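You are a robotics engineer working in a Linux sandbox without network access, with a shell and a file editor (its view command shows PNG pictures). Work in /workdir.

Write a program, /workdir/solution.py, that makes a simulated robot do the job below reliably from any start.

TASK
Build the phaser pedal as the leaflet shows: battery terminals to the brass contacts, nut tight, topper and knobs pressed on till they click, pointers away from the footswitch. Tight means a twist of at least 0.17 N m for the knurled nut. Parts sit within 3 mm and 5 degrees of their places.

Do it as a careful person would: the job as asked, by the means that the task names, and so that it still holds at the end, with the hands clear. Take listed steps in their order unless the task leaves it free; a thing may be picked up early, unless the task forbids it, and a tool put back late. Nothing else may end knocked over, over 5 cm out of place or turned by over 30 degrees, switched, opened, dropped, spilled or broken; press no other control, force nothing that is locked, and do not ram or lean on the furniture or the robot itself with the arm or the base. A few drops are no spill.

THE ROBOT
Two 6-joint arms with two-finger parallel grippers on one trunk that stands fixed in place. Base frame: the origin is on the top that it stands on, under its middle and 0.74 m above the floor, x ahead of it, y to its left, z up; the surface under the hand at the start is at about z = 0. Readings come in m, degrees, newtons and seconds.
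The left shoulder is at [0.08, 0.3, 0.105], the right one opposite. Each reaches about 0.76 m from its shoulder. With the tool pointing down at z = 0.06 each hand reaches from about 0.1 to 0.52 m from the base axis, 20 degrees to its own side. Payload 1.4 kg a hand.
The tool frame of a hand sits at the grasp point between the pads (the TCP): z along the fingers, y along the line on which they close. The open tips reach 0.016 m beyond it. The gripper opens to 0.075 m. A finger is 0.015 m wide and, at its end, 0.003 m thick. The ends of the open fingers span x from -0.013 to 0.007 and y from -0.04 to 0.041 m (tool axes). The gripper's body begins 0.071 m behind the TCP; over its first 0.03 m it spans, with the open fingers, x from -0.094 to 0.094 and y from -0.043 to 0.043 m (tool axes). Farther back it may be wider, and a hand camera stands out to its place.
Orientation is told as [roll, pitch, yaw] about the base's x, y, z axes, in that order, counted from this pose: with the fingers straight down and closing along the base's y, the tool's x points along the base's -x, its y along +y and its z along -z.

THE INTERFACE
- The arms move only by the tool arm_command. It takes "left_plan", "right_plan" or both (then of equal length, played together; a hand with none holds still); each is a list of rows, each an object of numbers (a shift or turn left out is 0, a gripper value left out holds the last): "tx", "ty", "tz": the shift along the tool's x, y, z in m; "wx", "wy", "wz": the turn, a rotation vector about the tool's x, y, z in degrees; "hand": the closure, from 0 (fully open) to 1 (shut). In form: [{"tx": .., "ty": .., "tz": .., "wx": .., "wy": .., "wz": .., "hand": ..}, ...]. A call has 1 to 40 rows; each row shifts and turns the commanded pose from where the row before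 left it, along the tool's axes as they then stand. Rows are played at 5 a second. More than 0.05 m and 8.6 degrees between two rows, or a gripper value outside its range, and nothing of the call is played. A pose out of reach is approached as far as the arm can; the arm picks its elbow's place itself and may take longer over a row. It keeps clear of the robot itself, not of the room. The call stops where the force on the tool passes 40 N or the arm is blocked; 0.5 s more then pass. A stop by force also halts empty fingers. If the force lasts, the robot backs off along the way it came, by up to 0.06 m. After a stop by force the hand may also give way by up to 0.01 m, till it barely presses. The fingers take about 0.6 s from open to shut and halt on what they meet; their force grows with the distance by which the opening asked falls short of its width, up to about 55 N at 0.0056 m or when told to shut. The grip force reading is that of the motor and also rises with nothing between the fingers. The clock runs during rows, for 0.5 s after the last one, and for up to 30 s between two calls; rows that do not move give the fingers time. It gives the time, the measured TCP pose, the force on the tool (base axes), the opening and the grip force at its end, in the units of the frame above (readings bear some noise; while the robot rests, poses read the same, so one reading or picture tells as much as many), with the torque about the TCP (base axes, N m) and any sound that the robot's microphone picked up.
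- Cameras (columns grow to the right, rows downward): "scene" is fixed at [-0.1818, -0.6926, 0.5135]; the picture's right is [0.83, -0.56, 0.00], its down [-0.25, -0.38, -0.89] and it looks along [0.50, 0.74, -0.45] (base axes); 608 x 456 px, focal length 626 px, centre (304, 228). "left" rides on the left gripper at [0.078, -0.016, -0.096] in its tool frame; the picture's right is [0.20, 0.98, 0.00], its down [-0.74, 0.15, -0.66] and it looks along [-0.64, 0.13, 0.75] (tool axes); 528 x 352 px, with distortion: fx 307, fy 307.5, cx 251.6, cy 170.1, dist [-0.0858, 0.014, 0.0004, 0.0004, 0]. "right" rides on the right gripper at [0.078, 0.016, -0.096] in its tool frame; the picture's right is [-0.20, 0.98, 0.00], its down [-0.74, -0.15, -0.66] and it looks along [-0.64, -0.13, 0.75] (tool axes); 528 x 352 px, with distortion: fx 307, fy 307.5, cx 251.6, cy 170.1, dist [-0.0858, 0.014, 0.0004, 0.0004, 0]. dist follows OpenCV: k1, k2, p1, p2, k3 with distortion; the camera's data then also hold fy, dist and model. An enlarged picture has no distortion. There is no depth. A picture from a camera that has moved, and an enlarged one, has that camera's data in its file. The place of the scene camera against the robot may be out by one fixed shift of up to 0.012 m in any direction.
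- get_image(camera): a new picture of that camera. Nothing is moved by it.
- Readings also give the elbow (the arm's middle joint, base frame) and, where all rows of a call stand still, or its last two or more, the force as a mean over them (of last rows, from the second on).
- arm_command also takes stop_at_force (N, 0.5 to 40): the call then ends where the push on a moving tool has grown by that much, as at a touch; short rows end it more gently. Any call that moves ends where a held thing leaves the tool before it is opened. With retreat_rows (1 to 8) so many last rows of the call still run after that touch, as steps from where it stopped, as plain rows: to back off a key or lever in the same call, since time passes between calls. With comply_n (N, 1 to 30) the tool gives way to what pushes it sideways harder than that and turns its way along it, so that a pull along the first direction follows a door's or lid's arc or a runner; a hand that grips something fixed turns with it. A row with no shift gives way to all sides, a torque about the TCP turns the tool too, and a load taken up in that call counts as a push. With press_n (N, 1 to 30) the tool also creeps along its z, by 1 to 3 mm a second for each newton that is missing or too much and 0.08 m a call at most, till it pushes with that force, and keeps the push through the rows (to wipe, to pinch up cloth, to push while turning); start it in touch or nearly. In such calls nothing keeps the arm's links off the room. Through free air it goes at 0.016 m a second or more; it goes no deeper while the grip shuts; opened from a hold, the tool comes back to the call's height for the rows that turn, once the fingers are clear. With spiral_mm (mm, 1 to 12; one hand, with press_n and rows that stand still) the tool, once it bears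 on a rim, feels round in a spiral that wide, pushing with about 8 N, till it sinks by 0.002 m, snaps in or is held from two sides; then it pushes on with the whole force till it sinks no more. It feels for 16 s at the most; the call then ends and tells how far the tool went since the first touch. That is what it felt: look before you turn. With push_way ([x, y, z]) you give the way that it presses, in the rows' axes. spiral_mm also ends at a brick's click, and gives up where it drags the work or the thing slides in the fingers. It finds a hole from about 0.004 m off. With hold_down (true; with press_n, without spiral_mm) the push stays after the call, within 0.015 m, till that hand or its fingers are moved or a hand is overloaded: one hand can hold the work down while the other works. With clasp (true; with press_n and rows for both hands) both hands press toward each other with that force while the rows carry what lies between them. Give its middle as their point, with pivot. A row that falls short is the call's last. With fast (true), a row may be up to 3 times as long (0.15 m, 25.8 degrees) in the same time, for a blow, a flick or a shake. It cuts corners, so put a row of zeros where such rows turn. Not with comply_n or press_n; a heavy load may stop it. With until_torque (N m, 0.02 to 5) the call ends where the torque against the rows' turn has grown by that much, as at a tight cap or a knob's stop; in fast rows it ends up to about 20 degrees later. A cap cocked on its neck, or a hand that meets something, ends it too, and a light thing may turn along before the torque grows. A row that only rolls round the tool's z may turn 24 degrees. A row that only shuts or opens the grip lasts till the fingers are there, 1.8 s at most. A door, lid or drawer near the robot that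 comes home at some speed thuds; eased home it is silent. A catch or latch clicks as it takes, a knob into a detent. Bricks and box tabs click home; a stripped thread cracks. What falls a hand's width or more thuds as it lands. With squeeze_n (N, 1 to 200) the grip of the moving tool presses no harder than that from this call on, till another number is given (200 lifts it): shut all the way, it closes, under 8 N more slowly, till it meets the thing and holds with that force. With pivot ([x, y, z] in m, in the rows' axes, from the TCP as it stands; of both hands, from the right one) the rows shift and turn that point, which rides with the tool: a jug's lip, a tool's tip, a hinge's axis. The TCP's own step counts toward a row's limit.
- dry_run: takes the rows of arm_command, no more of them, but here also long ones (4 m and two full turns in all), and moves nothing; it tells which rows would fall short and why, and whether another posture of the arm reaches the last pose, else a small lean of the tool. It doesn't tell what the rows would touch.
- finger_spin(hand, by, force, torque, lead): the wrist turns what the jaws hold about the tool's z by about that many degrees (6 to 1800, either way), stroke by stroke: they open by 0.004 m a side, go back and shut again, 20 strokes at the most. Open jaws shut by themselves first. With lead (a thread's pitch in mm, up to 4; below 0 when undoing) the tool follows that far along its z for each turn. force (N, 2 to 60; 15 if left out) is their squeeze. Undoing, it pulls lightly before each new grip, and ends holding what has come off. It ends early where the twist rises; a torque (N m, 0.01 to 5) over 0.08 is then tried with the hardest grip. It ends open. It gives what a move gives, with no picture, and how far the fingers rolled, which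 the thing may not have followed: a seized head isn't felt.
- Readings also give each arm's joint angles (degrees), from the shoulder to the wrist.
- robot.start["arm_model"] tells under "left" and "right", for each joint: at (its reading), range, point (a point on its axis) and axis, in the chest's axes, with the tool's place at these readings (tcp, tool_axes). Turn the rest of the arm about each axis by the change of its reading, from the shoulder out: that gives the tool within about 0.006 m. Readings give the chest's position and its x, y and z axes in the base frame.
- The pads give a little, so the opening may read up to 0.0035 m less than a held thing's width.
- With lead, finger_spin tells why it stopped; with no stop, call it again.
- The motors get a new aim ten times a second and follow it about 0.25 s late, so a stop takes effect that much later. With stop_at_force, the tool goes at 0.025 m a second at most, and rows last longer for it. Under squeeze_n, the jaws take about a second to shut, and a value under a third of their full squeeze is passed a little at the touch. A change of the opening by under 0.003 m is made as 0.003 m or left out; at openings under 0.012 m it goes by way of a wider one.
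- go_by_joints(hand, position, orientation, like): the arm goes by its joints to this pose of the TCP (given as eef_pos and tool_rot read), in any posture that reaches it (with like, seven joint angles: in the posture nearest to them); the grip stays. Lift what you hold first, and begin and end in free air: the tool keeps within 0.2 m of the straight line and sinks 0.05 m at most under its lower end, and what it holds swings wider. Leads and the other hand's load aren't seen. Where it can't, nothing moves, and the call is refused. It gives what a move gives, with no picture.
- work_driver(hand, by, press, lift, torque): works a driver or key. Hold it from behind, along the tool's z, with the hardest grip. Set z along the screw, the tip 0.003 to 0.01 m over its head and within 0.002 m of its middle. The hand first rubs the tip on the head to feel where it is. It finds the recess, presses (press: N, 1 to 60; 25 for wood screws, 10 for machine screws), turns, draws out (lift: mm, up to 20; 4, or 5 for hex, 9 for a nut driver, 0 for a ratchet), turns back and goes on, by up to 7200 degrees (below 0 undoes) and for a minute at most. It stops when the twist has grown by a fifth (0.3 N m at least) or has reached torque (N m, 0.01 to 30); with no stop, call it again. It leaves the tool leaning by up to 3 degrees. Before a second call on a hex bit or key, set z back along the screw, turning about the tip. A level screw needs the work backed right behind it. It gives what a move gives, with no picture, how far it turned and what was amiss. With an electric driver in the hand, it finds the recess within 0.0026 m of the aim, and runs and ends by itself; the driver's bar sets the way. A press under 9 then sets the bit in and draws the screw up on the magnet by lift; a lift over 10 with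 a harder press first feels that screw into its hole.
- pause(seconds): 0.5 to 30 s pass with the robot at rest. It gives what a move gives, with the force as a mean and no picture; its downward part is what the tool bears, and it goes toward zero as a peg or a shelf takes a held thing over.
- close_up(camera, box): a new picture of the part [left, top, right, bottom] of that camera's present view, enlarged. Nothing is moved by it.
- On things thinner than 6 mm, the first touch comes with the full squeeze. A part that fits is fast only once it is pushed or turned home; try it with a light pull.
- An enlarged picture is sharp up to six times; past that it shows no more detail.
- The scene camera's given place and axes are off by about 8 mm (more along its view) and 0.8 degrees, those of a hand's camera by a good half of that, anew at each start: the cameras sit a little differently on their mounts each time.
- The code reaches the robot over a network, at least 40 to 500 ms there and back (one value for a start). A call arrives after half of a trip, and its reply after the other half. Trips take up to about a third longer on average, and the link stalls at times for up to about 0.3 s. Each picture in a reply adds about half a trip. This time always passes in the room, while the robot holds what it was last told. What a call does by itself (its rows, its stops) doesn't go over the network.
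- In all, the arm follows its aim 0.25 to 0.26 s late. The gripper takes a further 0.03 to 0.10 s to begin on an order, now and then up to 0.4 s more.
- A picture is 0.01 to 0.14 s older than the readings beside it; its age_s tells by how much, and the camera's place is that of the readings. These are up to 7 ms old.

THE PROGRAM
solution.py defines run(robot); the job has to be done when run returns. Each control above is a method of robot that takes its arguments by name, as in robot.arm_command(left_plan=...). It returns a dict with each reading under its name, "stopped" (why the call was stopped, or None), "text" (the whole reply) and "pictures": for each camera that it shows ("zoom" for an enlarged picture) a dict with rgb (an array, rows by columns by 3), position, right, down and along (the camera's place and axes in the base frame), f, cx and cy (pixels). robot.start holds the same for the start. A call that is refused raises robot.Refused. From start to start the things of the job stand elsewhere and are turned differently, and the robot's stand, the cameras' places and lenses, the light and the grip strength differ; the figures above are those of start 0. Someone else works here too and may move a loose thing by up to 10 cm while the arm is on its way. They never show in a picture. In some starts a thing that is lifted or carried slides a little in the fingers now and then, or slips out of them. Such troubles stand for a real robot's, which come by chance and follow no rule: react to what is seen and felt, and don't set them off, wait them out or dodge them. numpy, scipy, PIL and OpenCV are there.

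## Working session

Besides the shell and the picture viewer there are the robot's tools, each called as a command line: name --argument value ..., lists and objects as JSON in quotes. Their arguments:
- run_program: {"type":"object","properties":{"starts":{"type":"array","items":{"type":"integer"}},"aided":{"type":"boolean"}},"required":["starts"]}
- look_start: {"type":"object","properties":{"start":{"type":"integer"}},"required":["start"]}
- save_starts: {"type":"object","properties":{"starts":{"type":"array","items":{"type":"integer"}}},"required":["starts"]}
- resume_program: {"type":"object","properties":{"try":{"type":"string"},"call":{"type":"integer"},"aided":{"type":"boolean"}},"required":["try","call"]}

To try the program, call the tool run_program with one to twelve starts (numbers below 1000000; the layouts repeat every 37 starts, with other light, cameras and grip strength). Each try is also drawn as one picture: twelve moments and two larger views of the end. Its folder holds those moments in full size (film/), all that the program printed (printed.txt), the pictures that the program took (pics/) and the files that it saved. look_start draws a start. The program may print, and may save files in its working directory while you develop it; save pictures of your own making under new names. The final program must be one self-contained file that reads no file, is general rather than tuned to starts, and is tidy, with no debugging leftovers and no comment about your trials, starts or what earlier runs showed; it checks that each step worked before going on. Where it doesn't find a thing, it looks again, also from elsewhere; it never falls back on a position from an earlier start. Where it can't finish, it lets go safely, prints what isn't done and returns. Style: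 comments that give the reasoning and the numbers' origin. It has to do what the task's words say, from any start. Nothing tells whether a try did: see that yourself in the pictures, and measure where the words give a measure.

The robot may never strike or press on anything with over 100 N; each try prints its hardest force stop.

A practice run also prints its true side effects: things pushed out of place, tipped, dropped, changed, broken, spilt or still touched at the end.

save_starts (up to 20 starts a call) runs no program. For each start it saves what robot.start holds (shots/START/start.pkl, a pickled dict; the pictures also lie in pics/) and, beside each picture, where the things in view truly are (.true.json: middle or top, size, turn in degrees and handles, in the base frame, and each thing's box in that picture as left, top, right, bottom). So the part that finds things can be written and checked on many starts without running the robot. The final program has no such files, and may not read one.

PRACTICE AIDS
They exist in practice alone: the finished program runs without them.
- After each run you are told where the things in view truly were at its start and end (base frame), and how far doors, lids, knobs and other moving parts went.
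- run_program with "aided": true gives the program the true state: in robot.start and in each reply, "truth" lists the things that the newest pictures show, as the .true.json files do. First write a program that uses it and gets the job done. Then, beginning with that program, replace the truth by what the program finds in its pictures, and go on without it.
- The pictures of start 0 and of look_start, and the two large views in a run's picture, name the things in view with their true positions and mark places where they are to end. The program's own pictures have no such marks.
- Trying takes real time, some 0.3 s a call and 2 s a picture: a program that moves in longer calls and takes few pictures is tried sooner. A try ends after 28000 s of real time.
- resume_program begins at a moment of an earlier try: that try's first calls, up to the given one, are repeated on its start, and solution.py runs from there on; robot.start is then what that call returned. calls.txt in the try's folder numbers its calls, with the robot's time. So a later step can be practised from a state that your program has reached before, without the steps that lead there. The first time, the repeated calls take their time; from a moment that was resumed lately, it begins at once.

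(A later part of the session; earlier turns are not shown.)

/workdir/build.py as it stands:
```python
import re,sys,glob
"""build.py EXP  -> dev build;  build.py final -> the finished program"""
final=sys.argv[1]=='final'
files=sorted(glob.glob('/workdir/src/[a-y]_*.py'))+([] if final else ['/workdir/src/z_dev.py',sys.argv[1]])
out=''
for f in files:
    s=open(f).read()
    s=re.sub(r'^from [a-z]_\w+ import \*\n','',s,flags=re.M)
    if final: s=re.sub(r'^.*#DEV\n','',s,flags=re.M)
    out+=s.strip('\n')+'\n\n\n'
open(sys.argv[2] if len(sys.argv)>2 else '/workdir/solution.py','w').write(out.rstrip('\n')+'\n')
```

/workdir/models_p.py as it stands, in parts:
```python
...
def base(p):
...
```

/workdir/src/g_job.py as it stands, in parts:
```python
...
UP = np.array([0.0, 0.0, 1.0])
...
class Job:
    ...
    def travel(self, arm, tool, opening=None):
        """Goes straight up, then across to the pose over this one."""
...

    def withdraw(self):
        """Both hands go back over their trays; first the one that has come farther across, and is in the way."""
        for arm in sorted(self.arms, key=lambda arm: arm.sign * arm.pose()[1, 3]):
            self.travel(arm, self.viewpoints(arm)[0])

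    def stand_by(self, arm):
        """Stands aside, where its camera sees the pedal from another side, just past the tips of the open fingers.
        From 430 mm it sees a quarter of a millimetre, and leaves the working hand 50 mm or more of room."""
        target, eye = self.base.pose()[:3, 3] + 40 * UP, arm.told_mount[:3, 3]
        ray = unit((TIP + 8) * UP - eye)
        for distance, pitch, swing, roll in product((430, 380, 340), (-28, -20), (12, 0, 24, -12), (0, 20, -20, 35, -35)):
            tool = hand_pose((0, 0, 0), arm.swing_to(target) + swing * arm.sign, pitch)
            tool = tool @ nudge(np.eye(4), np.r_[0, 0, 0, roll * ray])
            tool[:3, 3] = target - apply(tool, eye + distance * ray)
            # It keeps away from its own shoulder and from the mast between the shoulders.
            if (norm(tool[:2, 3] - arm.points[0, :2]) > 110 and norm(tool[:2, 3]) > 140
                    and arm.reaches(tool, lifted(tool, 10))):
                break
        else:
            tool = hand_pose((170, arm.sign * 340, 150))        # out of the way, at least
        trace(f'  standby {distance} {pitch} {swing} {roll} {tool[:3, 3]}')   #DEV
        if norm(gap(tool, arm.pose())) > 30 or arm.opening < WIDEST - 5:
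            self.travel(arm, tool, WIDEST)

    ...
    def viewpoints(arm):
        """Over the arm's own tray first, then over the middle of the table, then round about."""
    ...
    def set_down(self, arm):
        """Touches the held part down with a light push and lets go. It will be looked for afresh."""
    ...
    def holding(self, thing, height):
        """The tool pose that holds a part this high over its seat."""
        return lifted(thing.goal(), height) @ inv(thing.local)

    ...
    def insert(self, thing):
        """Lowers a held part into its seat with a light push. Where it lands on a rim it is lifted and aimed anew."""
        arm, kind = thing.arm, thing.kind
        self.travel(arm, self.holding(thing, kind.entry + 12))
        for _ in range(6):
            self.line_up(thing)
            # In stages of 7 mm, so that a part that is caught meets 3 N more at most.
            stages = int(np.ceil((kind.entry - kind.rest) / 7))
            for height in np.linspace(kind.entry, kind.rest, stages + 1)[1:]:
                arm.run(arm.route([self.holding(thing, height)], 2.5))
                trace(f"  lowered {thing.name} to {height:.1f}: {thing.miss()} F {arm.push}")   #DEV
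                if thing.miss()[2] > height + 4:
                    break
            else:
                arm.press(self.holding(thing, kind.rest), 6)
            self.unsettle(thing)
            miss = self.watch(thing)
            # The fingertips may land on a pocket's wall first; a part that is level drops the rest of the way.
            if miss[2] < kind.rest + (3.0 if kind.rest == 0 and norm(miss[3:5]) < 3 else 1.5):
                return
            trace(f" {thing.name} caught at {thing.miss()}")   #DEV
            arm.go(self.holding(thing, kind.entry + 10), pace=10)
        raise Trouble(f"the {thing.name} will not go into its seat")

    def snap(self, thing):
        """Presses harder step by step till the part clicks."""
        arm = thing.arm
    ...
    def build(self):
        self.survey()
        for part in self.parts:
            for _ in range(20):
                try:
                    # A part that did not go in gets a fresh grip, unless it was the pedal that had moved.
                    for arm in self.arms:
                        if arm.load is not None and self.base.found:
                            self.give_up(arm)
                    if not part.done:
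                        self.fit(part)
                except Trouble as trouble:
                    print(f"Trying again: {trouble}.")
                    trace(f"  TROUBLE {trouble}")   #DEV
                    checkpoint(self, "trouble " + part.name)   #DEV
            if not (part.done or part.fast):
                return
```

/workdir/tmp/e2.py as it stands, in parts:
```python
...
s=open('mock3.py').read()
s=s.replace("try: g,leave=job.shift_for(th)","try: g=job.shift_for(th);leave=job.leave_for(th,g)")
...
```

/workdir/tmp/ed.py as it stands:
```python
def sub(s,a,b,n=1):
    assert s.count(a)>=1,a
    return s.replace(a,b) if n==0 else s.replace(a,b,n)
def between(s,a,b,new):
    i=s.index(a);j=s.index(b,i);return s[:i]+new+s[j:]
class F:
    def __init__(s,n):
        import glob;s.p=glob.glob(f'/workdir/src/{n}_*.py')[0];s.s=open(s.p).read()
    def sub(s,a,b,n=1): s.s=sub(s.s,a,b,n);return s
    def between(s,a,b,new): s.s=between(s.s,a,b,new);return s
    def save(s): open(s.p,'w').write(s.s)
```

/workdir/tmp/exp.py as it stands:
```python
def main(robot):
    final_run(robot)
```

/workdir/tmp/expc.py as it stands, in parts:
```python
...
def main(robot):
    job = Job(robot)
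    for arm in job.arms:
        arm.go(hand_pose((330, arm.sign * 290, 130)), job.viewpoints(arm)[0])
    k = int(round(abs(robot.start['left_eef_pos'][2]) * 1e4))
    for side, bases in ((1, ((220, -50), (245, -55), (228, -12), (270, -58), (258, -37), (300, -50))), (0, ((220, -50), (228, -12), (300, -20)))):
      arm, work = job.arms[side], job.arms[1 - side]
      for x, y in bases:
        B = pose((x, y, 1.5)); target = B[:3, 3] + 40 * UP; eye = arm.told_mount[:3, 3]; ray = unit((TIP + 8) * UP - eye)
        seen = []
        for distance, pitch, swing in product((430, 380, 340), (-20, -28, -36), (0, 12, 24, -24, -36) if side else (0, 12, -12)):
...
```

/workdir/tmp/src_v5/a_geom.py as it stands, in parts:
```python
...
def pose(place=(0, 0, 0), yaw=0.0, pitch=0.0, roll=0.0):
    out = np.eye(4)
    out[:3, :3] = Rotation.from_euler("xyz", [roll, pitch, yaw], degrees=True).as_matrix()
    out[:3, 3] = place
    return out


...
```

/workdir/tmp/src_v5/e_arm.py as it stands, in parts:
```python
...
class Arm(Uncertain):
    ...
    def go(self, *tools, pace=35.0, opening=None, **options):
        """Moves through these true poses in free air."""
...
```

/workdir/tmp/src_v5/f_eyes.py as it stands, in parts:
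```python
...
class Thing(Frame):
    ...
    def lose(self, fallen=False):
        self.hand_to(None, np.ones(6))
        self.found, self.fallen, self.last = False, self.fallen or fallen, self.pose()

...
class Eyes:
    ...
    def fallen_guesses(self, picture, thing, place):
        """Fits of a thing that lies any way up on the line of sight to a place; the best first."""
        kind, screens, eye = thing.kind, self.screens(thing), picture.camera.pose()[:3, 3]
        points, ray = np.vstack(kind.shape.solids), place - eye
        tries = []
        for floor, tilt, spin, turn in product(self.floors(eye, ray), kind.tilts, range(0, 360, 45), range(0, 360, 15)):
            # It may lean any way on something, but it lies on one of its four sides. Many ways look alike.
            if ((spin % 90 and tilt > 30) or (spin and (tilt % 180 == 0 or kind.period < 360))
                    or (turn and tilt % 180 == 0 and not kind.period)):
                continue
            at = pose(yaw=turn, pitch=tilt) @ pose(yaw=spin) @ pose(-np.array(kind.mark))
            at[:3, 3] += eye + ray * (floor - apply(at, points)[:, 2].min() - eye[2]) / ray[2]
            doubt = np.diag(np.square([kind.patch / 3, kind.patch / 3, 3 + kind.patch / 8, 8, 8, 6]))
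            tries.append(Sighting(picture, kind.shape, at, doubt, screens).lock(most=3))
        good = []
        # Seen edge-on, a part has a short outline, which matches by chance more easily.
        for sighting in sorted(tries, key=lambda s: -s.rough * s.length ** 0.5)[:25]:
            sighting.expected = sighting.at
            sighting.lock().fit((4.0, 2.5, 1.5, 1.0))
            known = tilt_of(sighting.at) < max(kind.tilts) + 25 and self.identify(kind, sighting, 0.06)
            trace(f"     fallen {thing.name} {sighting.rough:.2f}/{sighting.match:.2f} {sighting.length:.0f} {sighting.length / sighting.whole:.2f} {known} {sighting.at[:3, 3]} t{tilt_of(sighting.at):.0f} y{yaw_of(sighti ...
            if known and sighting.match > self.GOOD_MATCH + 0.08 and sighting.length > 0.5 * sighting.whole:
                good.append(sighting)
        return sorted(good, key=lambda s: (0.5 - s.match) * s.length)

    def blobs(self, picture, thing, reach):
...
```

```bash
cd /workdir/tmp; python3 - <<'E'
from ed import *
F('g').between('    def withdraw(self):','    def stand_by','''    def leaving_order(self):
        """The hand that has come farther across is in the other's way, so it leaves first."""
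        return sorted(self.arms, key=lambda arm: arm.sign * arm.pose()[1, 3])

    def withdraw(self):
        for arm in self.leaving_order():
            self.travel(arm, self.viewpoints(arm)[0])

''').sub('''        for distance, pitch, swing, roll in product((430, 380, 340), (-28, -20), (12, 0, 24, -12), (0, 20, -20, 35, -35)):
''','''        for distance, pitch, swing, roll in product((430, 380, 340), (-28, -20), (12, 0, 24, -12),
                                                    (0, 20, -20, 35, -35)):
''').sub('''            arm.go(self.holding(thing, kind.entry + 10), pace=10)
        raise Trouble''','''            arm.go(self.holding(thing, kind.entry + 10), pace=10)
        # It gets a fresh grip, and the pedal a fresh search: shoved along its length, it still matches in part.
        self.set_down(arm)
        self.base.lose()
        raise Trouble''').sub("# A part that did not go in gets a fresh grip, unless it was the pedal that had moved.","# A part that is still held gets a fresh grip, unless it was the pedal that had moved.").save()
F('h').sub("for arm in job.arms:","for arm in job.leaving_order():").save()
F('f').sub('''        return sorted(good, key=lambda s: (0.5 - s.match) * s.length)
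''','''        # The two ends of a round part on its side look nearly alike; the way it was last left tips the scale.
        axis = UP if thing.last is None else thing.last[:3, 2]
        return sorted(good, key=lambda s: (0.5 - s.match - 0.04 * s.at[:3, 2] @ axis) * s.length)
''').save()
E
grep -n "UP =" ../src/*.py; sed -n 1,60p ../src/a_geom.py
```

```text
../src/g_job.py:10:UP = np.array([0.0, 0.0, 1.0])
from dataclasses import dataclass, replace
from functools import lru_cache
from itertools import combinations_with_replacement, product

import cv2
import numpy as np
from scipy.spatial import ConvexHull
from scipy.spatial.transform import Rotation


# ---------------------------------------------------------------------------------------------
# Poses. Everything inside the program is in millimetres and degrees; a pose is a 4 x 4 matrix.
# ---------------------------------------------------------------------------------------------

def pose(place=(0, 0, 0), yaw=0.0, pitch=0.0, roll=0.0):
    out = np.eye(4)
    out[:3, :3] = Rotation.from_euler("xyz", [roll, pitch, yaw], degrees=True).as_matrix()
    out[:3, 3] = place
    return out


def inv(a):
    out = np.eye(4)
    out[:3, :3] = a[:3, :3].T
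    out[:3, 3] = -a[:3, :3].T @ a[:3, 3]
    return out


def apply(a, points):
    return np.asarray(points, float) @ a[:3, :3].T + a[:3, 3]


def nudge(a, step):
    """The pose shifted by step[:3] and turned about its own origin by step[3:] (outer axes)."""
    out = a.copy()
    out[:3, 3] += step[:3]
    out[:3, :3] = cv2.Rodrigues(np.radians(np.asarray(step[3:], float)))[0] @ a[:3, :3]
    return out


def gap(a, b):
    """The step that nudges b into a."""
    turn = Rotation.from_matrix(a[:3, :3] @ b[:3, :3].T).as_rotvec(degrees=True)
    return np.r_[a[:3, 3] - b[:3, 3], turn]


def wrap(angle, period=360.0):
    return (angle + period / 2) % period - period / 2


def yaw_of(a):
    """The heading of a pose, taken from its y axis so that it also serves a hand that points down."""
    return np.degrees(np.arctan2(-a[0, 1], a[1, 1]))


def tilt_of(a):
    return np.degrees(np.arccos(np.clip(a[2, 2], -1, 1)))


def lifted(a, height):
```

```bash
cd /workdir/tmp; python3 - <<'E'
from ed import *
F('f').sub('''        axis = UP if thing.last is None else thing.last[:3, 2]
        return sorted(good, key=lambda s: (0.5 - s.match - 0.04 * s.at[:3, 2] @ axis) * s.length)
''','''        lay = np.zeros(2) if thing.last is None else thing.last[:2, 2]
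        return sorted(good, key=lambda s: (0.5 - s.match - 0.04 * lay @ s.at[:2, 2]) * s.length)
''').save()
E
cd ..; python3 build.py tmp/exp.py; timeout 550 python3 tmp/mock2.py 0 | cut -c1-220; cd tmp;  python3 fal.py 036_start79 109 battery 63,65,67,69,72,74 1 | cut -c1-150
```

```text
0 472 162 first -90/0/14 | secon 90/0/14 | batte -90/0/14 | circu 0/0/14 | shell 0/0/14 | nut 0/0/14 | toppe 0/0/14 | black 0/0/14 | red k 0/0/14 | cream 0/0/14
1 409 134 first -90/0/14 | secon 90/0/14 | batte -90/0/14 | circu 0/0/14 | shell 0/0/14 | nut 0/0/14 | toppe 0/0/14 | black 0/0/14
2 464 162 first -90/0/14 | secon 90/0/14 | batte -90/0/14 | circu 0/0/14 | shell 0/0/14 | nut 0/0/14 | toppe 0/0/14 | black 0/0/14 | red k 0/0/14 | cream 0/0/14
3 409 134 first -90/0/14 | secon 90/0/14 | batte -90/0/14 | circu 0/0/14 | shell 0/0/14 | nut 0/0/14 | toppe 0/0/14 | black 0/0/14
4 469 162 first -90/0/14 | secon 90/0/14 | batte -90/0/14 | circu 0/0/14 | shell 0/0/14 | nut 0/0/14 | toppe 0/0/14 | black 0/0/14 | red k 0/0/14 | cream 0/0/14
5 466 162 first -90/0/14 | secon 90/0/14 | batte -90/0/14 | circu 0/0/14 | shell 0/0/14 | nut 0/0/14 | toppe 0/0/14 | black 0/0/14 | red k 0/0/14 | cream 0/0/14
6 471 162 first -90/0/14 | secon 90/0/14 | batte -90/0/14 | circu 0/0/14 | shell 0/0/14 | nut 0/0/14 | toppe 0/0/14 | black 0/0/14 | red k 0/0/14 | cream 0/0/14
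7 464 162 first -90/-5/14 | secon 90/0/14 | batte -90/-5/14 | circu 0/0/14 | shell 0/0/14 | nut 0/0/14 | toppe 0/0/14 | black 0/0/14 | red k 0/0/14 | cream 0/0/14
8 466 162 first -90/0/14 | secon 90/0/14 | batte -90/0/14 | circu 0/-5/14 | shell 0/0/14 | nut 0/0/14 | toppe 0/0/14 | black 0/0/14 | red k 0/0/14 | cream 0/0/14
9 473 162 first -90/0/14 | secon 90/0/14 | batte -90/0/14 | circu 0/0/14 | shell 0/0/14 | nut 0/0/14 | toppe 0/0/14 | black 0/0/14 | red k 0/0/14 | cream 0/0/14
10 468 162 first -90/-5/14 | secon 90/0/14 | batte -90/0/14 | circu 0/-5/14 | shell 0/0/14 | nut 0/0/14 | toppe 0/0/14 | black 0/0/14 | red k 0/0/14 | cream 0/0/14
11 408 134 first -90/0/14 | secon 90/0/14 | batte -90/0/14 | circu 0/0/14 | shell 0/0/14 | nut 0/0/14 | black 0/0/14 | red k 0/0/14
12 471 162 first -90/0/14 | secon 90/0/14 | batte -90/0/14 | circu 0/0/14 | shell 0/0/14 | nut 0/0/14 | toppe 0/0/14 | black 0/0/14 | red k 0/0/14 | cream 0/0/14
13 345 106 first -90/0/14 | secon 90/0/14 | batte -90/0/14 | circu 0/0/14 | shell 0/0/14 | nut 0/0/14
14 470 162 first -90/0/14 | secon 90/0/14 | batte -90/0/14 | circu 0/0/14 | shell 0/0/14 | nut 0/0/14 | toppe 0/0/14 | black 0/0/14 | red k 0/0/14 | cream 0/0/14
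15 471 162 first -90/0/14 | secon 90/0/14 | batte -90/0/14 | circu 0/0/14 | shell 0/0/14 | nut 0/0/14 | toppe 0/0/14 | black 0/0/14 | red k 0/0/14 | cream 0/0/14
16 406 134 first -90/0/14 | secon 90/0/14 | batte -90/0/14 | circu 0/0/14 | shell 0/0/14 | nut 0/0/14 | toppe 0/0/14 | black 0/0/14
17 468 162 first -90/0/14 | secon 90/0/14 | batte -90/0/14 | circu 0/-5/14 | shell 0/0/14 | nut 0/0/14 | toppe 0/0/14 | black 0/0/14 | red k 0/0/14 | cream 0/0/14
18 348 106 first -90/0/14 | secon 90/0/14 | batte -90/0/14 | circu 0/0/14 | shell 0/0/14 | nut 0/0/14
19 467 162 first -90/0/14 | secon 90/0/14 | batte -90/0/14 | circu 0/0/14 | shell 0/0/14 | nut 0/0/14 | toppe 0/0/14 | black 0/0/14 | red k 0/0/14 | cream 0/0/14
63 f 814 spots [array([297., 246.])]
   0.49/0.83 [295.85 243.51  21.15] t178 y-1 3.7s
65 f 844 spots [array([297., 244.])]
67 f 905 spots [array([295., 252.]), array([294., 235.])]
69 f 1352 spots [array([296., 244.])]
   0.32/0.82 [293.65 241.2   22.6 ] t180 y-3 3.0s
72 f 1146 spots [array([297., 245.])]
   0.31/0.82 [295.09 241.95  22.13] t179 y-2 3.2s
74 f 1317 spots [array([294., 246.])]
   0.49/0.84 [295.14 243.2   20.78] t179 y-2 3.0s
```

run_program --starts '[148,150,154,155,157,158,160,161,162,163,165,166]'

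```text
start 148: the program ran to its end; ended at 506 s after 449 calls; force stops 0; side effects: none; picture: runs/038_start148/film.png
truly, at the start (base frame, m): pedal base middle [0.244, -0.054, 0.034], turned -108.0 degrees; pedal jack middle [0.176, 0.23, 0.016], turned -86.0 degrees; pedal jack middle [0.231, 0.234, 0.016], turned -86.0 degrees; block battery middle [0.296, 0.197, 0.015], turned -86.0 degrees; phaser circuit board middle [0.2, 0.161, 0.032], turned -86.0 degrees; pedal shell middle [0.24, -0.195, 0.027], turned -90.0 degrees; knurled nut middle [0.18, -0.253, 0.011], turned 0.0 degrees; footswitch topper middle [0.21, -0.297, 0.013], turned 0.0 degrees; pointer knob middle [0.24, -0.253, 0.015], turned -90.0 degrees; pointer knob middle [0.27, -0.297, 0.015], turned -90.0 degrees; pointer knob middle [0.3, -0.253, 0.015], turned -90.0 degrees; teal band t-shirt middle [0.463, -0.321, 0.032], its own corners (two of the hem, then the upper outer ends) [[0.384, -0.325, 0.001], [0.456, -0.317, 0.001], [0.512, -0.419, 0.001], [0.408, -0.244, 0.001]], the middle of its top edge [0.547, -0.343, 0.005], 21% lying open; pedal leaflet middle [0.531, 0.249, 0.133], turned -94.0 degrees; pedal hardware board middle [0.24, -0.235, 0.005], turned -90.0 degrees; pedal electronics board middle [0.238, 0.193, 0.008], turned -86.0 degrees; toaster browning dial middle [0.372, 0.7, 0.178], turned to 100.0 degrees (shut 0.0, open 250.0)
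truly, at the end (base frame, m): pedal base middle [0.243, -0.054, 0.034], turned -108.0 degrees; pedal jack middle [0.264, -0.08, 0.017], turned -108.0 degrees; pedal jack middle [0.275, -0.045, 0.017], turned 72.0 degrees; pedal shell middle [0.243, -0.054, 0.028], turned -108.0 degrees; knurled nut middle [0.197, -0.039, 0.053], turned -43.0 degrees; footswitch topper middle [0.197, -0.039, 0.066], turned -18.0 degrees; pointer knob middle [0.291, -0.055, 0.059], turned -107.0 degrees; pointer knob middle [0.282, -0.081, 0.059], turned -107.0 degrees; pointer knob middle [0.261, -0.059, 0.059], turned -107.0 degrees; pedal electronics board middle [0.238, 0.193, 0.008], turned -86.0 degrees; pedal hardware board middle [0.24, -0.233, 0.005], turned -90.0 degrees; teal band t-shirt middle [0.463, -0.321, 0.032], its own corners (two of the hem, then the upper outer ends) [[0.384, -0.325, 0.001], [0.456, -0.317, 0.001], [0.512, -0.419, 0.001], [0.408, -0.244, 0.001]], the middle of its top edge [0.547, -0.343, 0.005], 21% lying open; pedal leaflet middle [0.531, 0.249, 0.133], turned -94.0 degrees
truly, parts that move: toaster browning dial turns from 0 (shut) to 250 (open) degrees: 100 at the start, 100 to 100 on the way, 100 at the end
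Trying again: the battery is no longer where it was.
The pedal is built.
real 993.2916786670685 cpu 41.804443884

start 150: the program ran to its end; ended at 674 s after 464 calls; force stops 0; side effects: none; picture: runs/038_start150/film.png
truly, at the start (base frame, m): pedal base middle [0.268, -0.058, 0.034], turned -69.0 degrees; pedal jack middle [0.236, 0.237, 0.016], turned -102.0 degrees; pedal jack middle [0.289, 0.226, 0.016], turned -102.0 degrees; block battery middle [0.343, 0.173, 0.015], turned -102.0 degrees; phaser circuit board middle [0.241, 0.164, 0.032], turned -102.0 degrees; pedal shell middle [0.296, -0.201, 0.027], turned -88.0 degrees; knurled nut middle [0.238, -0.261, 0.011], turned 2.0 degrees; footswitch topper middle [0.269, -0.304, 0.013], turned 2.0 degrees; pointer knob middle [0.298, -0.259, 0.015], turned -88.0 degrees; pointer knob middle [0.329, -0.302, 0.015], turned -88.0 degrees; pointer knob middle [0.358, -0.258, 0.015], turned -88.0 degrees; teal band t-shirt middle [0.513, -0.321, 0.032], its own corners (two of the hem, then the upper outer ends) [[0.434, -0.325, 0.001], [0.506, -0.317, 0.001], [0.562, -0.419, 0.001], [0.458, -0.244, 0.001]], the middle of its top edge [0.597, -0.343, 0.005], 21% lying open; pedal hardware board middle [0.297, -0.241, 0.005], turned -88.0 degrees; pedal electronics board middle [0.286, 0.185, 0.008], turned -102.0 degrees; pedal leaflet middle [0.593, 0.253, 0.133], turned -88.0 degrees; kitchen scale tare button middle [0.194, 0.645, 0.159], slid to -0.0 (shut 0.0, open 0.002)
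truly, at the end (base frame, m): pedal base middle [0.268, -0.058, 0.034], turned -69.0 degrees; pedal jack middle [0.301, -0.066, 0.017], turned -69.0 degrees; pedal jack middle [0.288, -0.031, 0.017], turned 111.0 degrees; block battery middle [0.251, -0.066, 0.016], turned -69.0 degrees; pedal shell middle [0.268, -0.059, 0.028], turned -69.0 degrees; knurled nut middle [0.222, -0.076, 0.053], turned -2.0 degrees; footswitch topper middle [0.222, -0.076, 0.066], turned 21.0 degrees; pointer knob middle [0.305, -0.029, 0.059], turned -69.0 degrees; pointer knob middle [0.315, -0.055, 0.059], turned -69.0 degrees; pointer knob middle [0.285, -0.052, 0.059], turned -69.0 degrees; pedal electronics board middle [0.286, 0.185, 0.008], turned -102.0 degrees; pedal hardware board middle [0.297, -0.241, 0.005], turned -88.0 degrees; teal band t-shirt middle [0.513, -0.321, 0.032], its own corners (two of the hem, then the upper outer ends) [[0.434, -0.325, 0.001], [0.506, -0.317, 0.001], [0.562, -0.419, 0.001], [0.458, -0.244, 0.001]], the middle of its top edge [0.597, -0.343, 0.005], 21% lying open; pedal leaflet middle [0.593, 0.253, 0.133], turned -88.0 degrees; kitchen scale tare button middle [0.194, 0.645, 0.159], slid to -0.0 (shut 0.0, open 0.002)
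truly, parts that move: kitchen scale tare button slides from 0 (shut) to 2 (open) mm: -0 at the start, -0 to -0 on the way, -0 at the end
The pedal is built.
real 1224.0934007167816 cpu 43.707193236

start 154: the program ran to its end; ended at 665 s after 513 calls; force stops 0; side effects: none; picture: runs/038_start154/film.png
truly, at the start (base frame, m): pedal base middle [0.247, -0.048, 0.034], turned -82.0 degrees; pedal jack middle [0.23, 0.22, 0.016], turned -90.0 degrees; pedal jack middle [0.285, 0.219, 0.016], turned -90.0 degrees; block battery middle [0.348, 0.178, 0.015], turned -90.0 degrees; phaser circuit board middle [0.249, 0.149, 0.032], turned -90.0 degrees; pedal shell middle [0.302, -0.202, 0.027], turned -95.0 degrees; knurled nut middle [0.237, -0.254, 0.011], turned -5.0 degrees; footswitch topper middle [0.263, -0.301, 0.013], turned -5.0 degrees; pointer knob middle [0.297, -0.26, 0.015], turned -95.0 degrees; pointer knob middle [0.323, -0.306, 0.015], turned -95.0 degrees; pointer knob middle [0.357, -0.265, 0.015], turned -95.0 degrees; teal band t-shirt middle [0.513, -0.321, 0.032], its own corners (two of the hem, then the upper outer ends) [[0.434, -0.325, 0.001], [0.506, -0.317, 0.001], [0.562, -0.419, 0.001], [0.458, -0.244, 0.001]], the middle of its top edge [0.597, -0.343, 0.005], 21% lying open; pedal hardware board middle [0.298, -0.242, 0.005], turned -95.0 degrees; pedal leaflet middle [0.57, 0.256, 0.133], turned -88.0 degrees; pedal electronics board middle [0.29, 0.179, 0.008], turned -90.0 degrees; toaster browning dial middle [0.422, 0.7, 0.178], turned to 100.0 degrees (shut 0.0, open 250.0)
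truly, at the end (base frame, m): pedal base middle [0.247, -0.048, 0.034], turned -82.0 degrees; pedal jack middle [0.277, -0.062, 0.017], turned -83.0 degrees; pedal jack middle [0.272, -0.026, 0.017], turned 98.0 degrees; block battery middle [0.228, -0.053, 0.016], turned -82.0 degrees; pedal shell middle [0.246, -0.048, 0.028], turned -82.0 degrees; knurled nut middle [0.198, -0.055, 0.053], turned -12.0 degrees; footswitch topper middle [0.198, -0.055, 0.066], turned 7.0 degrees; pointer knob middle [0.29, -0.028, 0.059], turned -81.0 degrees; pointer knob middle [0.294, -0.055, 0.059], turned -82.0 degrees; pointer knob middle [0.265, -0.045, 0.059], turned -82.0 degrees; pedal electronics board middle [0.29, 0.179, 0.008], turned -90.0 degrees; pedal hardware board middle [0.298, -0.242, 0.005], turned -95.0 degrees; teal band t-shirt middle [0.513, -0.321, 0.032], its own corners (two of the hem, then the upper outer ends) [[0.434, -0.325, 0.001], [0.506, -0.317, 0.001], [0.562, -0.419, 0.001], [0.458, -0.244, 0.001]], the middle of its top edge [0.597, -0.343, 0.005], 21% lying open; pedal leaflet middle [0.57, 0.256, 0.133], turned -88.0 degrees
truly, parts that move: toaster browning dial turns from 0 (shut) to 250 (open) degrees: 100 at the start, 100 to 100 on the way, 100 at the end
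The pedal is built.
real 1192.4733593463898 cpu 46.40716201

start 155: the program ran to its end; ended at 697 s after 615 calls; force stops 0; side effects: none; picture: runs/038_start155/film.png
truly, at the start (base frame, m): pedal base middle [0.285, -0.066, 0.034], turned -67.0 degrees; pedal jack middle [0.228, 0.221, 0.016], turned -94.0 degrees; pedal jack middle [0.282, 0.218, 0.016], turned -94.0 degrees; block battery middle [0.343, 0.173, 0.015], turned -94.0 degrees; phaser circuit board middle [0.243, 0.15, 0.032], turned -94.0 degrees; pedal shell middle [0.299, -0.204, 0.027], turned -96.0 degrees; knurled nut middle [0.234, -0.255, 0.011], turned -6.0 degrees; footswitch topper middle [0.259, -0.302, 0.013], turned -6.0 degrees; pointer knob middle [0.293, -0.262, 0.015], turned -96.0 degrees; pointer knob middle [0.318, -0.309, 0.015], turned -96.0 degrees; pointer knob middle [0.353, -0.268, 0.015], turned -96.0 degrees; teal band t-shirt middle [0.513, -0.321, 0.032], its own corners (two of the hem, then the upper outer ends) [[0.434, -0.325, 0.001], [0.506, -0.317, 0.001], [0.562, -0.419, 0.001], [0.458, -0.244, 0.001]], the middle of its top edge [0.597, -0.343, 0.005], 21% lying open; pedal hardware board middle [0.295, -0.244, 0.005], turned -96.0 degrees; pedal leaflet middle [0.593, 0.259, 0.133], turned -89.0 degrees; pedal electronics board middle [0.285, 0.177, 0.008], turned -94.0 degrees; kitchen scale tare button middle [0.194, 0.645, 0.159], slid to -0.0 (shut 0.0, open 0.002)
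truly, at the end (base frame, m): pedal base middle [0.284, -0.065, 0.034], turned -67.0 degrees; pedal jack middle [0.318, -0.071, 0.017], turned -67.0 degrees; pedal jack middle [0.303, -0.037, 0.017], turned 113.0 degrees; pedal shell middle [0.285, -0.065, 0.028], turned -67.0 degrees; knurled nut middle [0.239, -0.084, 0.053], turned -1.0 degrees; footswitch topper middle [0.239, -0.084, 0.066], turned 22.0 degrees; pointer knob middle [0.321, -0.034, 0.059], turned -68.0 degrees; pointer knob middle [0.332, -0.06, 0.059], turned -67.0 degrees; pointer knob middle [0.302, -0.057, 0.059], turned -66.0 degrees; pedal electronics board middle [0.285, 0.177, 0.008], turned -94.0 degrees; pedal hardware board middle [0.295, -0.244, 0.005], turned -96.0 degrees; teal band t-shirt middle [0.513, -0.321, 0.032], its own corners (two of the hem, then the upper outer ends) [[0.434, -0.325, 0.001], [0.506, -0.317, 0.001], [0.562, -0.419, 0.001], [0.458, -0.244, 0.001]], the middle of its top edge [0.597, -0.343, 0.005], 21% lying open; pedal leaflet middle [0.593, 0.259, 0.133], turned -89.0 degrees; kitchen scale tare button middle [0.194, 0.645, 0.159], slid to -0.0 (shut 0.0, open 0.002)
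truly, parts that move: kitchen scale tare button slides from 0 (shut) to 2 (open) mm: -0 at the start, -0 to -0 on the way, -0 at the end
Trying again: the circuit board will not go into its seat.
The pedal is built.
real 1348.4612092971802 cpu 62.140577581

start 157: the program ran to its end; ended at 732 s after 647 calls; force stops 0; side effects: none; picture: runs/038_start157/film.png
truly, at the start (base frame, m): pedal base middle [0.233, -0.049, 0.034], turned -96.0 degrees; pedal jack middle [0.245, 0.221, 0.016], turned -83.0 degrees; pedal jack middle [0.3, 0.228, 0.016], turned -83.0 degrees; block battery middle [0.368, 0.195, 0.015], turned -83.0 degrees; phaser circuit board middle [0.274, 0.153, 0.032], turned -83.0 degrees; pedal shell middle [0.298, -0.202, 0.027], turned -96.0 degrees; knurled nut middle [0.233, -0.254, 0.011], turned -6.0 degrees; footswitch topper middle [0.258, -0.3, 0.013], turned -6.0 degrees; pointer knob middle [0.292, -0.26, 0.015], turned -96.0 degrees; pointer knob middle [0.318, -0.306, 0.015], turned -96.0 degrees; pointer knob middle [0.352, -0.265, 0.015], turned -96.0 degrees; teal band t-shirt middle [0.513, -0.321, 0.032], its own corners (two of the hem, then the upper outer ends) [[0.434, -0.325, 0.001], [0.506, -0.317, 0.001], [0.562, -0.419, 0.001], [0.458, -0.244, 0.001]], the middle of its top edge [0.597, -0.343, 0.005], 21% lying open; pedal leaflet middle [0.558, 0.256, 0.133], turned -87.0 degrees; pedal hardware board middle [0.294, -0.242, 0.005], turned -96.0 degrees; pedal electronics board middle [0.31, 0.188, 0.008], turned -83.0 degrees; toaster browning dial middle [0.422, 0.7, 0.178], turned to 100.0 degrees (shut 0.0, open 250.0)
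truly, at the end (base frame, m): pedal base middle [0.232, -0.049, 0.034], turned -96.0 degrees; pedal jack middle [0.258, -0.07, 0.017], turned -96.0 degrees; pedal jack middle [0.262, -0.034, 0.017], turned 84.0 degrees; block battery middle [0.213, -0.048, 0.016], turned -97.0 degrees; pedal shell middle [0.232, -0.048, 0.028], turned -96.0 degrees; knurled nut middle [0.183, -0.043, 0.053], turned -26.0 degrees; footswitch topper middle [0.183, -0.043, 0.066], turned -7.0 degrees; pointer knob middle [0.279, -0.039, 0.059], turned -95.0 degrees; pointer knob middle [0.276, -0.067, 0.059], turned -96.0 degrees; pointer knob middle [0.251, -0.05, 0.059], turned -96.0 degrees; pedal hardware board middle [0.294, -0.242, 0.005], turned -96.0 degrees; pedal electronics board middle [0.31, 0.188, 0.008], turned -83.0 degrees; teal band t-shirt middle [0.513, -0.321, 0.032], its own corners (two of the hem, then the upper outer ends) [[0.434, -0.325, 0.001], [0.506, -0.317, 0.001], [0.562, -0.419, 0.001], [0.458, -0.244, 0.001]], the middle of its top edge [0.597, -0.343, 0.005], 21% lying open; pedal leaflet middle [0.558, 0.256, 0.133], turned -87.0 degrees
truly, parts that move: toaster browning dial turns from 0 (shut) to 250 (open) degrees: 100 at the start, 100 to 100 on the way, 100 at the end
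Trying again: the battery slipped out of the fingers.
Trying again: the battery will not go into its seat.
The pedal is built.
real 1360.5020804405212 cpu 63.31461136

start 158: the program ran to its end; ended at 514 s after 516 calls; force stops 0; side effects: none; picture: runs/038_start158/film.png
truly, at the start (base frame, m): pedal base middle [0.296, -0.056, 0.034], turned -97.0 degrees; pedal jack middle [0.242, 0.229, 0.016], turned -100.0 degrees; pedal jack middle [0.297, 0.22, 0.016], turned -100.0 degrees; block battery middle [0.352, 0.169, 0.015], turned -100.0 degrees; phaser circuit board middle [0.25, 0.156, 0.032], turned -100.0 degrees; pedal shell middle [0.299, -0.208, 0.027], turned -90.0 degrees; knurled nut middle [0.239, -0.267, 0.011], turned 0.0 degrees; footswitch topper middle [0.269, -0.31, 0.013], turned 0.0 degrees; pointer knob middle [0.299, -0.266, 0.015], turned -90.0 degrees; pointer knob middle [0.329, -0.31, 0.015], turned -90.0 degrees; pointer knob middle [0.359, -0.266, 0.015], turned -90.0 degrees; teal band t-shirt middle [0.513, -0.321, 0.032], its own corners (two of the hem, then the upper outer ends) [[0.434, -0.325, 0.001], [0.506, -0.317, 0.001], [0.562, -0.419, 0.001], [0.458, -0.244, 0.001]], the middle of its top edge [0.597, -0.343, 0.005], 21% lying open; pedal hardware board middle [0.299, -0.248, 0.005], turned -90.0 degrees; pedal leaflet middle [0.577, 0.254, 0.133], turned -88.0 degrees; pedal electronics board middle [0.295, 0.179, 0.008], turned -100.0 degrees; kitchen scale middle [0.28, 0.7, 0.149], turned -90.0 degrees
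truly, at the end (base frame, m): pedal base middle [0.295, -0.055, 0.034], turned -98.0 degrees; pedal jack middle [0.32, -0.077, 0.017], turned -98.0 degrees; pedal jack middle [0.325, -0.041, 0.017], turned 82.0 degrees; block battery middle [0.276, -0.052, 0.016], turned -98.0 degrees; pedal shell middle [0.295, -0.055, 0.028], turned -98.0 degrees; knurled nut middle [0.246, -0.048, 0.053], turned -27.0 degrees; footswitch topper middle [0.246, -0.048, 0.066], turned -8.0 degrees; pointer knob middle [0.343, -0.048, 0.059], turned -97.0 degrees; pointer knob middle [0.339, -0.076, 0.059], turned -97.0 degrees; pointer knob middle [0.314, -0.058, 0.059], turned -98.0 degrees; pedal electronics board middle [0.295, 0.179, 0.008], turned -100.0 degrees; pedal hardware board middle [0.299, -0.248, 0.005], turned -90.0 degrees; teal band t-shirt middle [0.513, -0.321, 0.032], its own corners (two of the hem, then the upper outer ends) [[0.434, -0.325, 0.001], [0.506, -0.317, 0.001], [0.562, -0.419, 0.001], [0.458, -0.244, 0.001]], the middle of its top edge [0.597, -0.343, 0.005], 21% lying open; pedal leaflet middle [0.577, 0.254, 0.133], turned -88.0 degrees
Trying again: the second jack is no longer where it was.
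The pedal is built.
real 1176.7912862300873 cpu 51.317584467

start 160: the program ran to its end; ended at 694 s after 484 calls; force stops 0; side effects: none; picture: runs/038_start160/film.png
truly, at the start (base frame, m): pedal base middle [0.22, -0.05, 0.034], turned -92.0 degrees; pedal jack middle [0.185, 0.215, 0.016], turned -80.0 degrees; pedal jack middle [0.239, 0.224, 0.016], turned -80.0 degrees; block battery middle [0.308, 0.195, 0.015], turned -80.0 degrees; phaser circuit board middle [0.216, 0.149, 0.032], turned -80.0 degrees; pedal shell middle [0.24, -0.195, 0.027], turned -90.0 degrees; teal band t-shirt middle [0.463, -0.321, 0.032], its own corners (two of the hem, then the upper outer ends) [[0.384, -0.325, 0.001], [0.456, -0.317, 0.001], [0.512, -0.419, 0.001], [0.408, -0.244, 0.001]], the middle of its top edge [0.547, -0.343, 0.005], 21% lying open; pedal leaflet middle [0.516, 0.254, 0.133], turned -88.0 degrees; pedal hardware board middle [0.24, -0.235, 0.005], turned -90.0 degrees; pedal electronics board middle [0.251, 0.185, 0.008], turned -80.0 degrees; kitchen scale tare button middle [0.144, 0.645, 0.159], slid to -0.0 (shut 0.0, open 0.002); kitchen scale middle [0.23, 0.7, 0.149], turned -90.0 degrees; jacket middle [0.602, -0.117, 0.49], turned -85.0 degrees
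truly, at the end (base frame, m): pedal base middle [0.22, -0.051, 0.034], turned -91.0 degrees; pedal jack middle [0.248, -0.07, 0.017], turned -91.0 degrees; pedal jack middle [0.248, -0.033, 0.017], turned 89.0 degrees; pedal shell middle [0.22, -0.051, 0.028], turned -91.0 degrees; knurled nut middle [0.171, -0.05, 0.053], turned -24.0 degrees; footswitch topper middle [0.171, -0.05, 0.066], turned 1.0 degrees; pointer knob middle [0.266, -0.038, 0.059], turned -90.0 degrees; pointer knob middle [0.265, -0.066, 0.059], turned -91.0 degrees; pointer knob middle [0.238, -0.052, 0.059], turned -90.0 degrees; pedal hardware board middle [0.24, -0.235, 0.005], turned -90.0 degrees; pedal electronics board middle [0.25, 0.185, 0.008], turned -80.0 degrees; teal band t-shirt middle [0.463, -0.321, 0.032], its own corners (two of the hem, then the upper outer ends) [[0.384, -0.325, 0.001], [0.456, -0.317, 0.001], [0.512, -0.419, 0.001], [0.408, -0.244, 0.001]], the middle of its top edge [0.547, -0.343, 0.005], 21% lying open; pedal leaflet middle [0.516, 0.254, 0.133], turned -88.0 degrees; kitchen scale tare button middle [0.144, 0.645, 0.159], slid to -0.0 (shut 0.0, open 0.002)
truly, parts that move: kitchen scale tare button slides from 0 (shut) to 2 (open) mm: -0 at the start, -0 to -0 on the way, -0 at the end
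The pedal is built.
real 1301.264408826828 cpu 44.893086483

start 161: the program ran to its end; ended at 738 s after 707 calls; force stops 0; side effects: none; picture: runs/038_start161/film.png
truly, at the start (base frame, m): pedal base middle [0.228, -0.012, 0.034], turned -99.0 degrees; pedal jack middle [0.189, 0.263, 0.016], turned -84.0 degrees; pedal jack middle [0.244, 0.269, 0.016], turned -84.0 degrees; block battery middle [0.31, 0.234, 0.015], turned -84.0 degrees; phaser circuit board middle [0.216, 0.195, 0.032], turned -84.0 degrees; pedal shell middle [0.247, -0.141, 0.027], turned -90.0 degrees; knurled nut middle [0.187, -0.199, 0.011], turned 0.0 degrees; teal band t-shirt middle [0.463, -0.271, 0.032], its own corners (two of the hem, then the upper outer ends) [[0.384, -0.275, 0.001], [0.456, -0.267, 0.001], [0.512, -0.369, 0.001], [0.408, -0.194, 0.001]], the middle of its top edge [0.547, -0.293, 0.005], 21% lying open; pedal leaflet middle [0.537, 0.303, 0.133], turned -87.0 degrees; pedal electronics board middle [0.253, 0.229, 0.008], turned -84.0 degrees; pedal hardware board middle [0.247, -0.181, 0.005], turned -90.0 degrees
truly, at the end (base frame, m): pedal base middle [0.228, -0.012, 0.034], turned -99.0 degrees; pedal jack middle [0.189, 0.265, 0.016], turned -91.0 degrees; pedal jack middle [0.244, 0.269, 0.016], turned -84.0 degrees; block battery middle [0.31, 0.234, 0.015], turned -84.0 degrees; phaser circuit board middle [0.216, 0.195, 0.032], turned -84.0 degrees; pedal shell middle [0.247, -0.141, 0.027], turned -90.0 degrees; knurled nut middle [0.187, -0.199, 0.011], turned 0.0 degrees; footswitch topper middle [0.217, -0.243, 0.013], turned 0.0 degrees; pointer knob middle [0.247, -0.199, 0.015], turned -90.0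 degrees; pointer knob middle [0.277, -0.243, 0.015], turned -90.0 degrees; pointer knob middle [0.307, -0.199, 0.015], turned -90.0 degrees; pedal electronics board middle [0.253, 0.229, 0.008], turned -84.0 degrees; pedal hardware board middle [0.247, -0.181, 0.005], turned -90.0 degrees; teal band t-shirt middle [0.463, -0.271, 0.032], its own corners (two of the hem, then the upper outer ends) [[0.384, -0.275, 0.001], [0.456, -0.267, 0.001], [0.512, -0.369, 0.001], [0.408, -0.194, 0.001]], the middle of its top edge [0.547, -0.293, 0.005], 21% lying open; pedal leaflet middle [0.537, 0.303, 0.133], turned -87.0 degrees
Trying again: the first jack is no longer where it was.
Not done: first jack, second jack, battery, circuit board, shell, nut, topper, black knob, red knob, cream knob.
real 1153.0686447620392 cpu 96.393845687

start 162: the program ran to its end; ended at 577 s after 460 calls; force stops 0; side effects: none; picture: runs/038_start162/film.png
truly, at the start (base frame, m): pedal base middle [0.245, -0.013, 0.034], turned -91.0 degrees; pedal jack middle [0.199, 0.281, 0.016], turned -103.0 degrees; pedal jack middle [0.253, 0.269, 0.016], turned -103.0 degrees; block battery middle [0.306, 0.216, 0.015], turned -103.0 degrees; phaser circuit board middle [0.204, 0.208, 0.032], turned -103.0 degrees; pedal shell middle [0.249, -0.158, 0.027], turned -91.0 degrees; knurled nut middle [0.188, -0.215, 0.011], turned -1.0 degrees; footswitch topper middle [0.217, -0.26, 0.013], turned -1.0 degrees; pointer knob middle [0.248, -0.216, 0.015], turned -91.0 degrees; pointer knob middle [0.277, -0.261, 0.015], turned -91.0 degrees; pointer knob middle [0.308, -0.217, 0.015], turned -91.0 degrees; teal band t-shirt middle [0.463, -0.271, 0.032], its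 own corners (two of the hem, then the upper outer ends) [[0.384, -0.275, 0.001], [0.456, -0.267, 0.001], [0.512, -0.369, 0.001], [0.408, -0.194, 0.001]], the middle of its top edge [0.547, -0.293, 0.005], 21% lying open; pedal leaflet middle [0.517, 0.302, 0.133], turned -96.0 degrees; pedal electronics board middle [0.249, 0.228, 0.008], turned -103.0 degrees; pedal hardware board middle [0.248, -0.198, 0.005], turned -91.0 degrees
truly, at the end (base frame, m): pedal base middle [0.245, -0.014, 0.034], turned -91.0 degrees; pedal jack middle [0.272, -0.033, 0.017], turned -91.0 degrees; pedal jack middle [0.273, 0.004, 0.017], turned 89.0 degrees; pedal shell middle [0.245, -0.014, 0.028], turned -91.0 degrees; knurled nut middle [0.196, -0.012, 0.053], turned -23.0 degrees; footswitch topper middle [0.196, -0.012, 0.066], turned -2.0 degrees; pointer knob middle [0.291, -0.001, 0.059], turned -91.0 degrees; pointer knob middle [0.29, -0.029, 0.059], turned -91.0 degrees; pointer knob middle [0.263, -0.014, 0.059], turned -91.0 degrees; pedal electronics board middle [0.249, 0.228, 0.008], turned -103.0 degrees; pedal hardware board middle [0.248, -0.198, 0.005], turned -91.0 degrees; teal band t-shirt middle [0.463, -0.271, 0.032], its own corners (two of the hem, then the upper outer ends) [[0.384, -0.275, 0.001], [0.456, -0.267, 0.001], [0.512, -0.369, 0.001], [0.408, -0.194, 0.001]], the middle of its top edge [0.547, -0.293, 0.005], 21% lying open; pedal leaflet middle [0.517, 0.302, 0.133], turned -96.0 degrees
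The pedal is built.
real 1087.0511739253998 cpu 39.199096689

start 163: the program ran to its end; ended at 601 s after 470 calls; force stops 0; side effects: none; picture: runs/038_start163/film.png
truly, at the start (base frame, m): pedal base middle [0.244, -0.015, 0.034], turned -90.0 degrees; pedal jack middle [0.238, 0.272, 0.016], turned -94.0 degrees; pedal jack middle [0.293, 0.268, 0.016], turned -94.0 degrees; block battery middle [0.353, 0.222, 0.015], turned -94.0 degrees; phaser circuit board middle [0.253, 0.2, 0.032], turned -94.0 degrees; pedal shell middle [0.288, -0.16, 0.027], turned -86.0 degrees; knurled nut middle [0.231, -0.221, 0.011], turned 4.0 degrees; pointer knob middle [0.351, -0.214, 0.015], turned -86.0 degrees; teal band t-shirt middle [0.513, -0.271, 0.032], its own corners (two of the hem, then the upper outer ends) [[0.434, -0.275, 0.001], [0.506, -0.267, 0.001], [0.562, -0.369, 0.001], [0.458, -0.194, 0.001]], the middle of its top edge [0.597, -0.293, 0.005], 21% lying open; pedal electronics board middle [0.295, 0.227, 0.008], turned -94.0 degrees; pedal leaflet middle [0.579, 0.302, 0.133], turned -92.0 degrees; pedal hardware board middle [0.29, -0.199, 0.005], turned -86.0 degrees
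truly, at the end (base frame, m): pedal base middle [0.243, -0.015, 0.034], turned -90.0 degrees; pedal jack middle [0.271, -0.034, 0.017], turned -91.0 degrees; pedal jack middle [0.271, 0.003, 0.017], turned 90.0 degrees; block battery middle [0.224, -0.016, 0.016], turned -89.0 degrees; pedal shell middle [0.243, -0.015, 0.028], turned -90.0 degrees; knurled nut middle [0.194, -0.015, 0.053], turned -27.0 degrees; footswitch topper middle [0.194, -0.015, 0.066], turned -1.0 degrees; pointer knob middle [0.289, -0.001, 0.059], turned -89.0 degrees; pointer knob middle [0.289, -0.029, 0.059], turned -90.0 degrees; pointer knob middle [0.262, -0.015, 0.059], turned -90.0 degrees; pedal hardware board middle [0.29, -0.199, 0.005], turned -86.0 degrees; pedal electronics board middle [0.295, 0.227, 0.008], turned -94.0 degrees; teal band t-shirt middle [0.513, -0.271, 0.032], its own corners (two of the hem, then the upper outer ends) [[0.434, -0.275, 0.001], [0.506, -0.267, 0.001], [0.562, -0.369, 0.001], [0.458, -0.194, 0.001]], the middle of its top edge [0.597, -0.293, 0.005], 21% lying open; pedal leaflet middle [0.579, 0.302, 0.133], turned -92.0 degrees
truly, parts that move: heated propagator warmth selector turns from 0 (shut) to 150 (open) degrees: 0 at the start, 0 to 0 on the way, 0 at the end
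The pedal is built.
real 1222.8791534900665 cpu 42.019169256

start 165: the program ran to its end; ended at 883 s after 567 calls; force stops 0; side effects: none; picture: runs/038_start165/film.png
truly, at the start (base frame, m): pedal base middle [0.281, -0.06, 0.034], turned -98.0 degrees; pedal jack middle [0.244, 0.228, 0.016], turned -82.0 degrees; pedal jack middle [0.298, 0.236, 0.016], turned -82.0 degrees; block battery middle [0.366, 0.204, 0.015], turned -82.0 degrees; phaser circuit board middle [0.273, 0.161, 0.032], turned -82.0 degrees; pedal shell middle [0.29, -0.195, 0.027], turned -90.0 degrees; knurled nut middle [0.23, -0.253, 0.011], turned 0.0 degrees; footswitch topper middle [0.26, -0.297, 0.013], turned 0.0 degrees; pointer knob middle [0.29, -0.253, 0.015], turned -90.0 degrees; pointer knob middle [0.32, -0.297, 0.015], turned -90.0 degrees; pointer knob middle [0.35, -0.253, 0.015], turned -90.0 degrees; teal band t-shirt middle [0.513, -0.321, 0.032], its own corners (two of the hem, then the upper outer ends) [[0.434, -0.325, 0.001], [0.506, -0.317, 0.001], [0.562, -0.419, 0.001], [0.458, -0.244, 0.001]], the middle of its top edge [0.597, -0.343, 0.005], 21% lying open; pedal hardware board middle [0.29, -0.235, 0.005], turned -90.0 degrees; pedal electronics board middle [0.308, 0.196, 0.008], turned -82.0 degrees; pedal leaflet middle [0.586, 0.24, 0.133], turned -90.0 degrees; kitchen scale middle [0.28, 0.7, 0.149], turned -90.0 degrees
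truly, at the end (base frame, m): pedal base middle [0.28, -0.061, 0.034], turned -98.0 degrees; pedal jack middle [0.305, -0.082, 0.017], turned -98.0 degrees; pedal jack middle [0.31, -0.047, 0.017], turned 82.0 degrees; block battery middle [0.262, -0.058, 0.016], turned -98.0 degrees; pedal shell middle [0.28, -0.06, 0.028], turned -98.0 degrees; knurled nut middle [0.232, -0.054, 0.053], turned -35.0 degrees; footswitch topper middle [0.232, -0.054, 0.066], turned -8.0 degrees; pointer knob middle [0.327, -0.053, 0.059], turned -97.0 degrees; pointer knob middle [0.323, -0.081, 0.059], turned -97.0 degrees; pointer knob middle [0.298, -0.063, 0.059], turned -97.0 degrees; pedal hardware board middle [0.29, -0.235, 0.005], turned -90.0 degrees; pedal electronics board middle [0.309, 0.196, 0.008], turned -82.0 degrees; teal band t-shirt middle [0.513, -0.321, 0.032], its own corners (two of the hem, then the upper outer ends) [[0.434, -0.325, 0.001], [0.506, -0.317, 0.001], [0.562, -0.419, 0.001], [0.458, -0.244, 0.001]], the middle of its top edge [0.597, -0.343, 0.005], 21% lying open; pedal leaflet middle [0.586, 0.24, 0.133], turned -90.0 degrees
truly, parts that move: heated propagator lamp switch turns from 0 (shut) to 48 (open) degrees: -0 at the start, -0 to -0 on the way, -0 at the end
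Trying again: the battery slipped out of the fingers.
The pedal is built.
real 1478.846756696701 cpu 69.764245032

start 166: the program ran to its end; ended at 470 s after 460 calls; force stops 0; side effects: none; picture: runs/038_start166/film.png
truly, at the start (base frame, m): pedal base middle [0.241, -0.018, 0.034], turned -109.0 degrees; pedal jack middle [0.184, 0.256, 0.016], turned -77.0 degrees; pedal jack middle [0.237, 0.268, 0.016], turned -77.0 degrees; block battery middle [0.308, 0.242, 0.015], turned -77.0 degrees; phaser circuit board middle [0.219, 0.191, 0.032], turned -77.0 degrees; pedal shell middle [0.247, -0.151, 0.027], turned -96.0 degrees; knurled nut middle [0.181, -0.202, 0.011], turned -6.0 degrees; footswitch topper middle [0.206, -0.249, 0.013], turned -6.0 degrees; pointer knob middle [0.24, -0.209, 0.015], turned -96.0 degrees; pointer knob middle [0.265, -0.256, 0.015], turned -96.0 degrees; pointer knob middle [0.3, -0.216, 0.015], turned -96.0 degrees; teal band t-shirt middle [0.463, -0.271, 0.032], its own corners (two of the hem, then the upper outer ends) [[0.384, -0.275, 0.001], [0.456, -0.267, 0.001], [0.512, -0.369, 0.001], [0.408, -0.194, 0.001]], the middle of its top edge [0.547, -0.293, 0.005], 21% lying open; pedal leaflet middle [0.52, 0.296, 0.133], turned -92.0 degrees; pedal electronics board middle [0.251, 0.229, 0.008], turned -77.0 degrees; pedal hardware board middle [0.242, -0.191, 0.005], turned -96.0 degrees
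truly, at the end (base frame, m): pedal base middle [0.241, -0.019, 0.034], turned -109.0 degrees; pedal jack middle [0.261, -0.045, 0.017], turned -109.0 degrees; pedal jack middle [0.274, -0.011, 0.017], turned 71.0 degrees; pedal shell middle [0.241, -0.019, 0.028], turned -109.0 degrees; knurled nut middle [0.195, -0.002, 0.053], turned -56.0 degrees; footswitch topper middle [0.195, -0.002, 0.066], turned -34.0 degrees; pointer knob middle [0.289, -0.021, 0.059], turned -108.0 degrees; pointer knob middle [0.279, -0.047, 0.059], turned -108.0 degrees; pointer knob middle [0.259, -0.025, 0.059], turned -108.0 degrees; pedal hardware board middle [0.243, -0.19, 0.005], turned -97.0 degrees; pedal electronics board middle [0.251, 0.229, 0.008], turned -77.0 degrees; teal band t-shirt middle [0.463, -0.271, 0.032], its own corners (two of the hem, then the upper outer ends) [[0.384, -0.275, 0.001], [0.456, -0.267, 0.001], [0.512, -0.369, 0.001], [0.408, -0.194, 0.001]], the middle of its top edge [0.547, -0.293, 0.005], 21% lying open; pedal leaflet middle [0.52, 0.296, 0.133], turned -92.0 degrees
The pedal is built.
real 991.5496850013733 cpu 41.168638336
```

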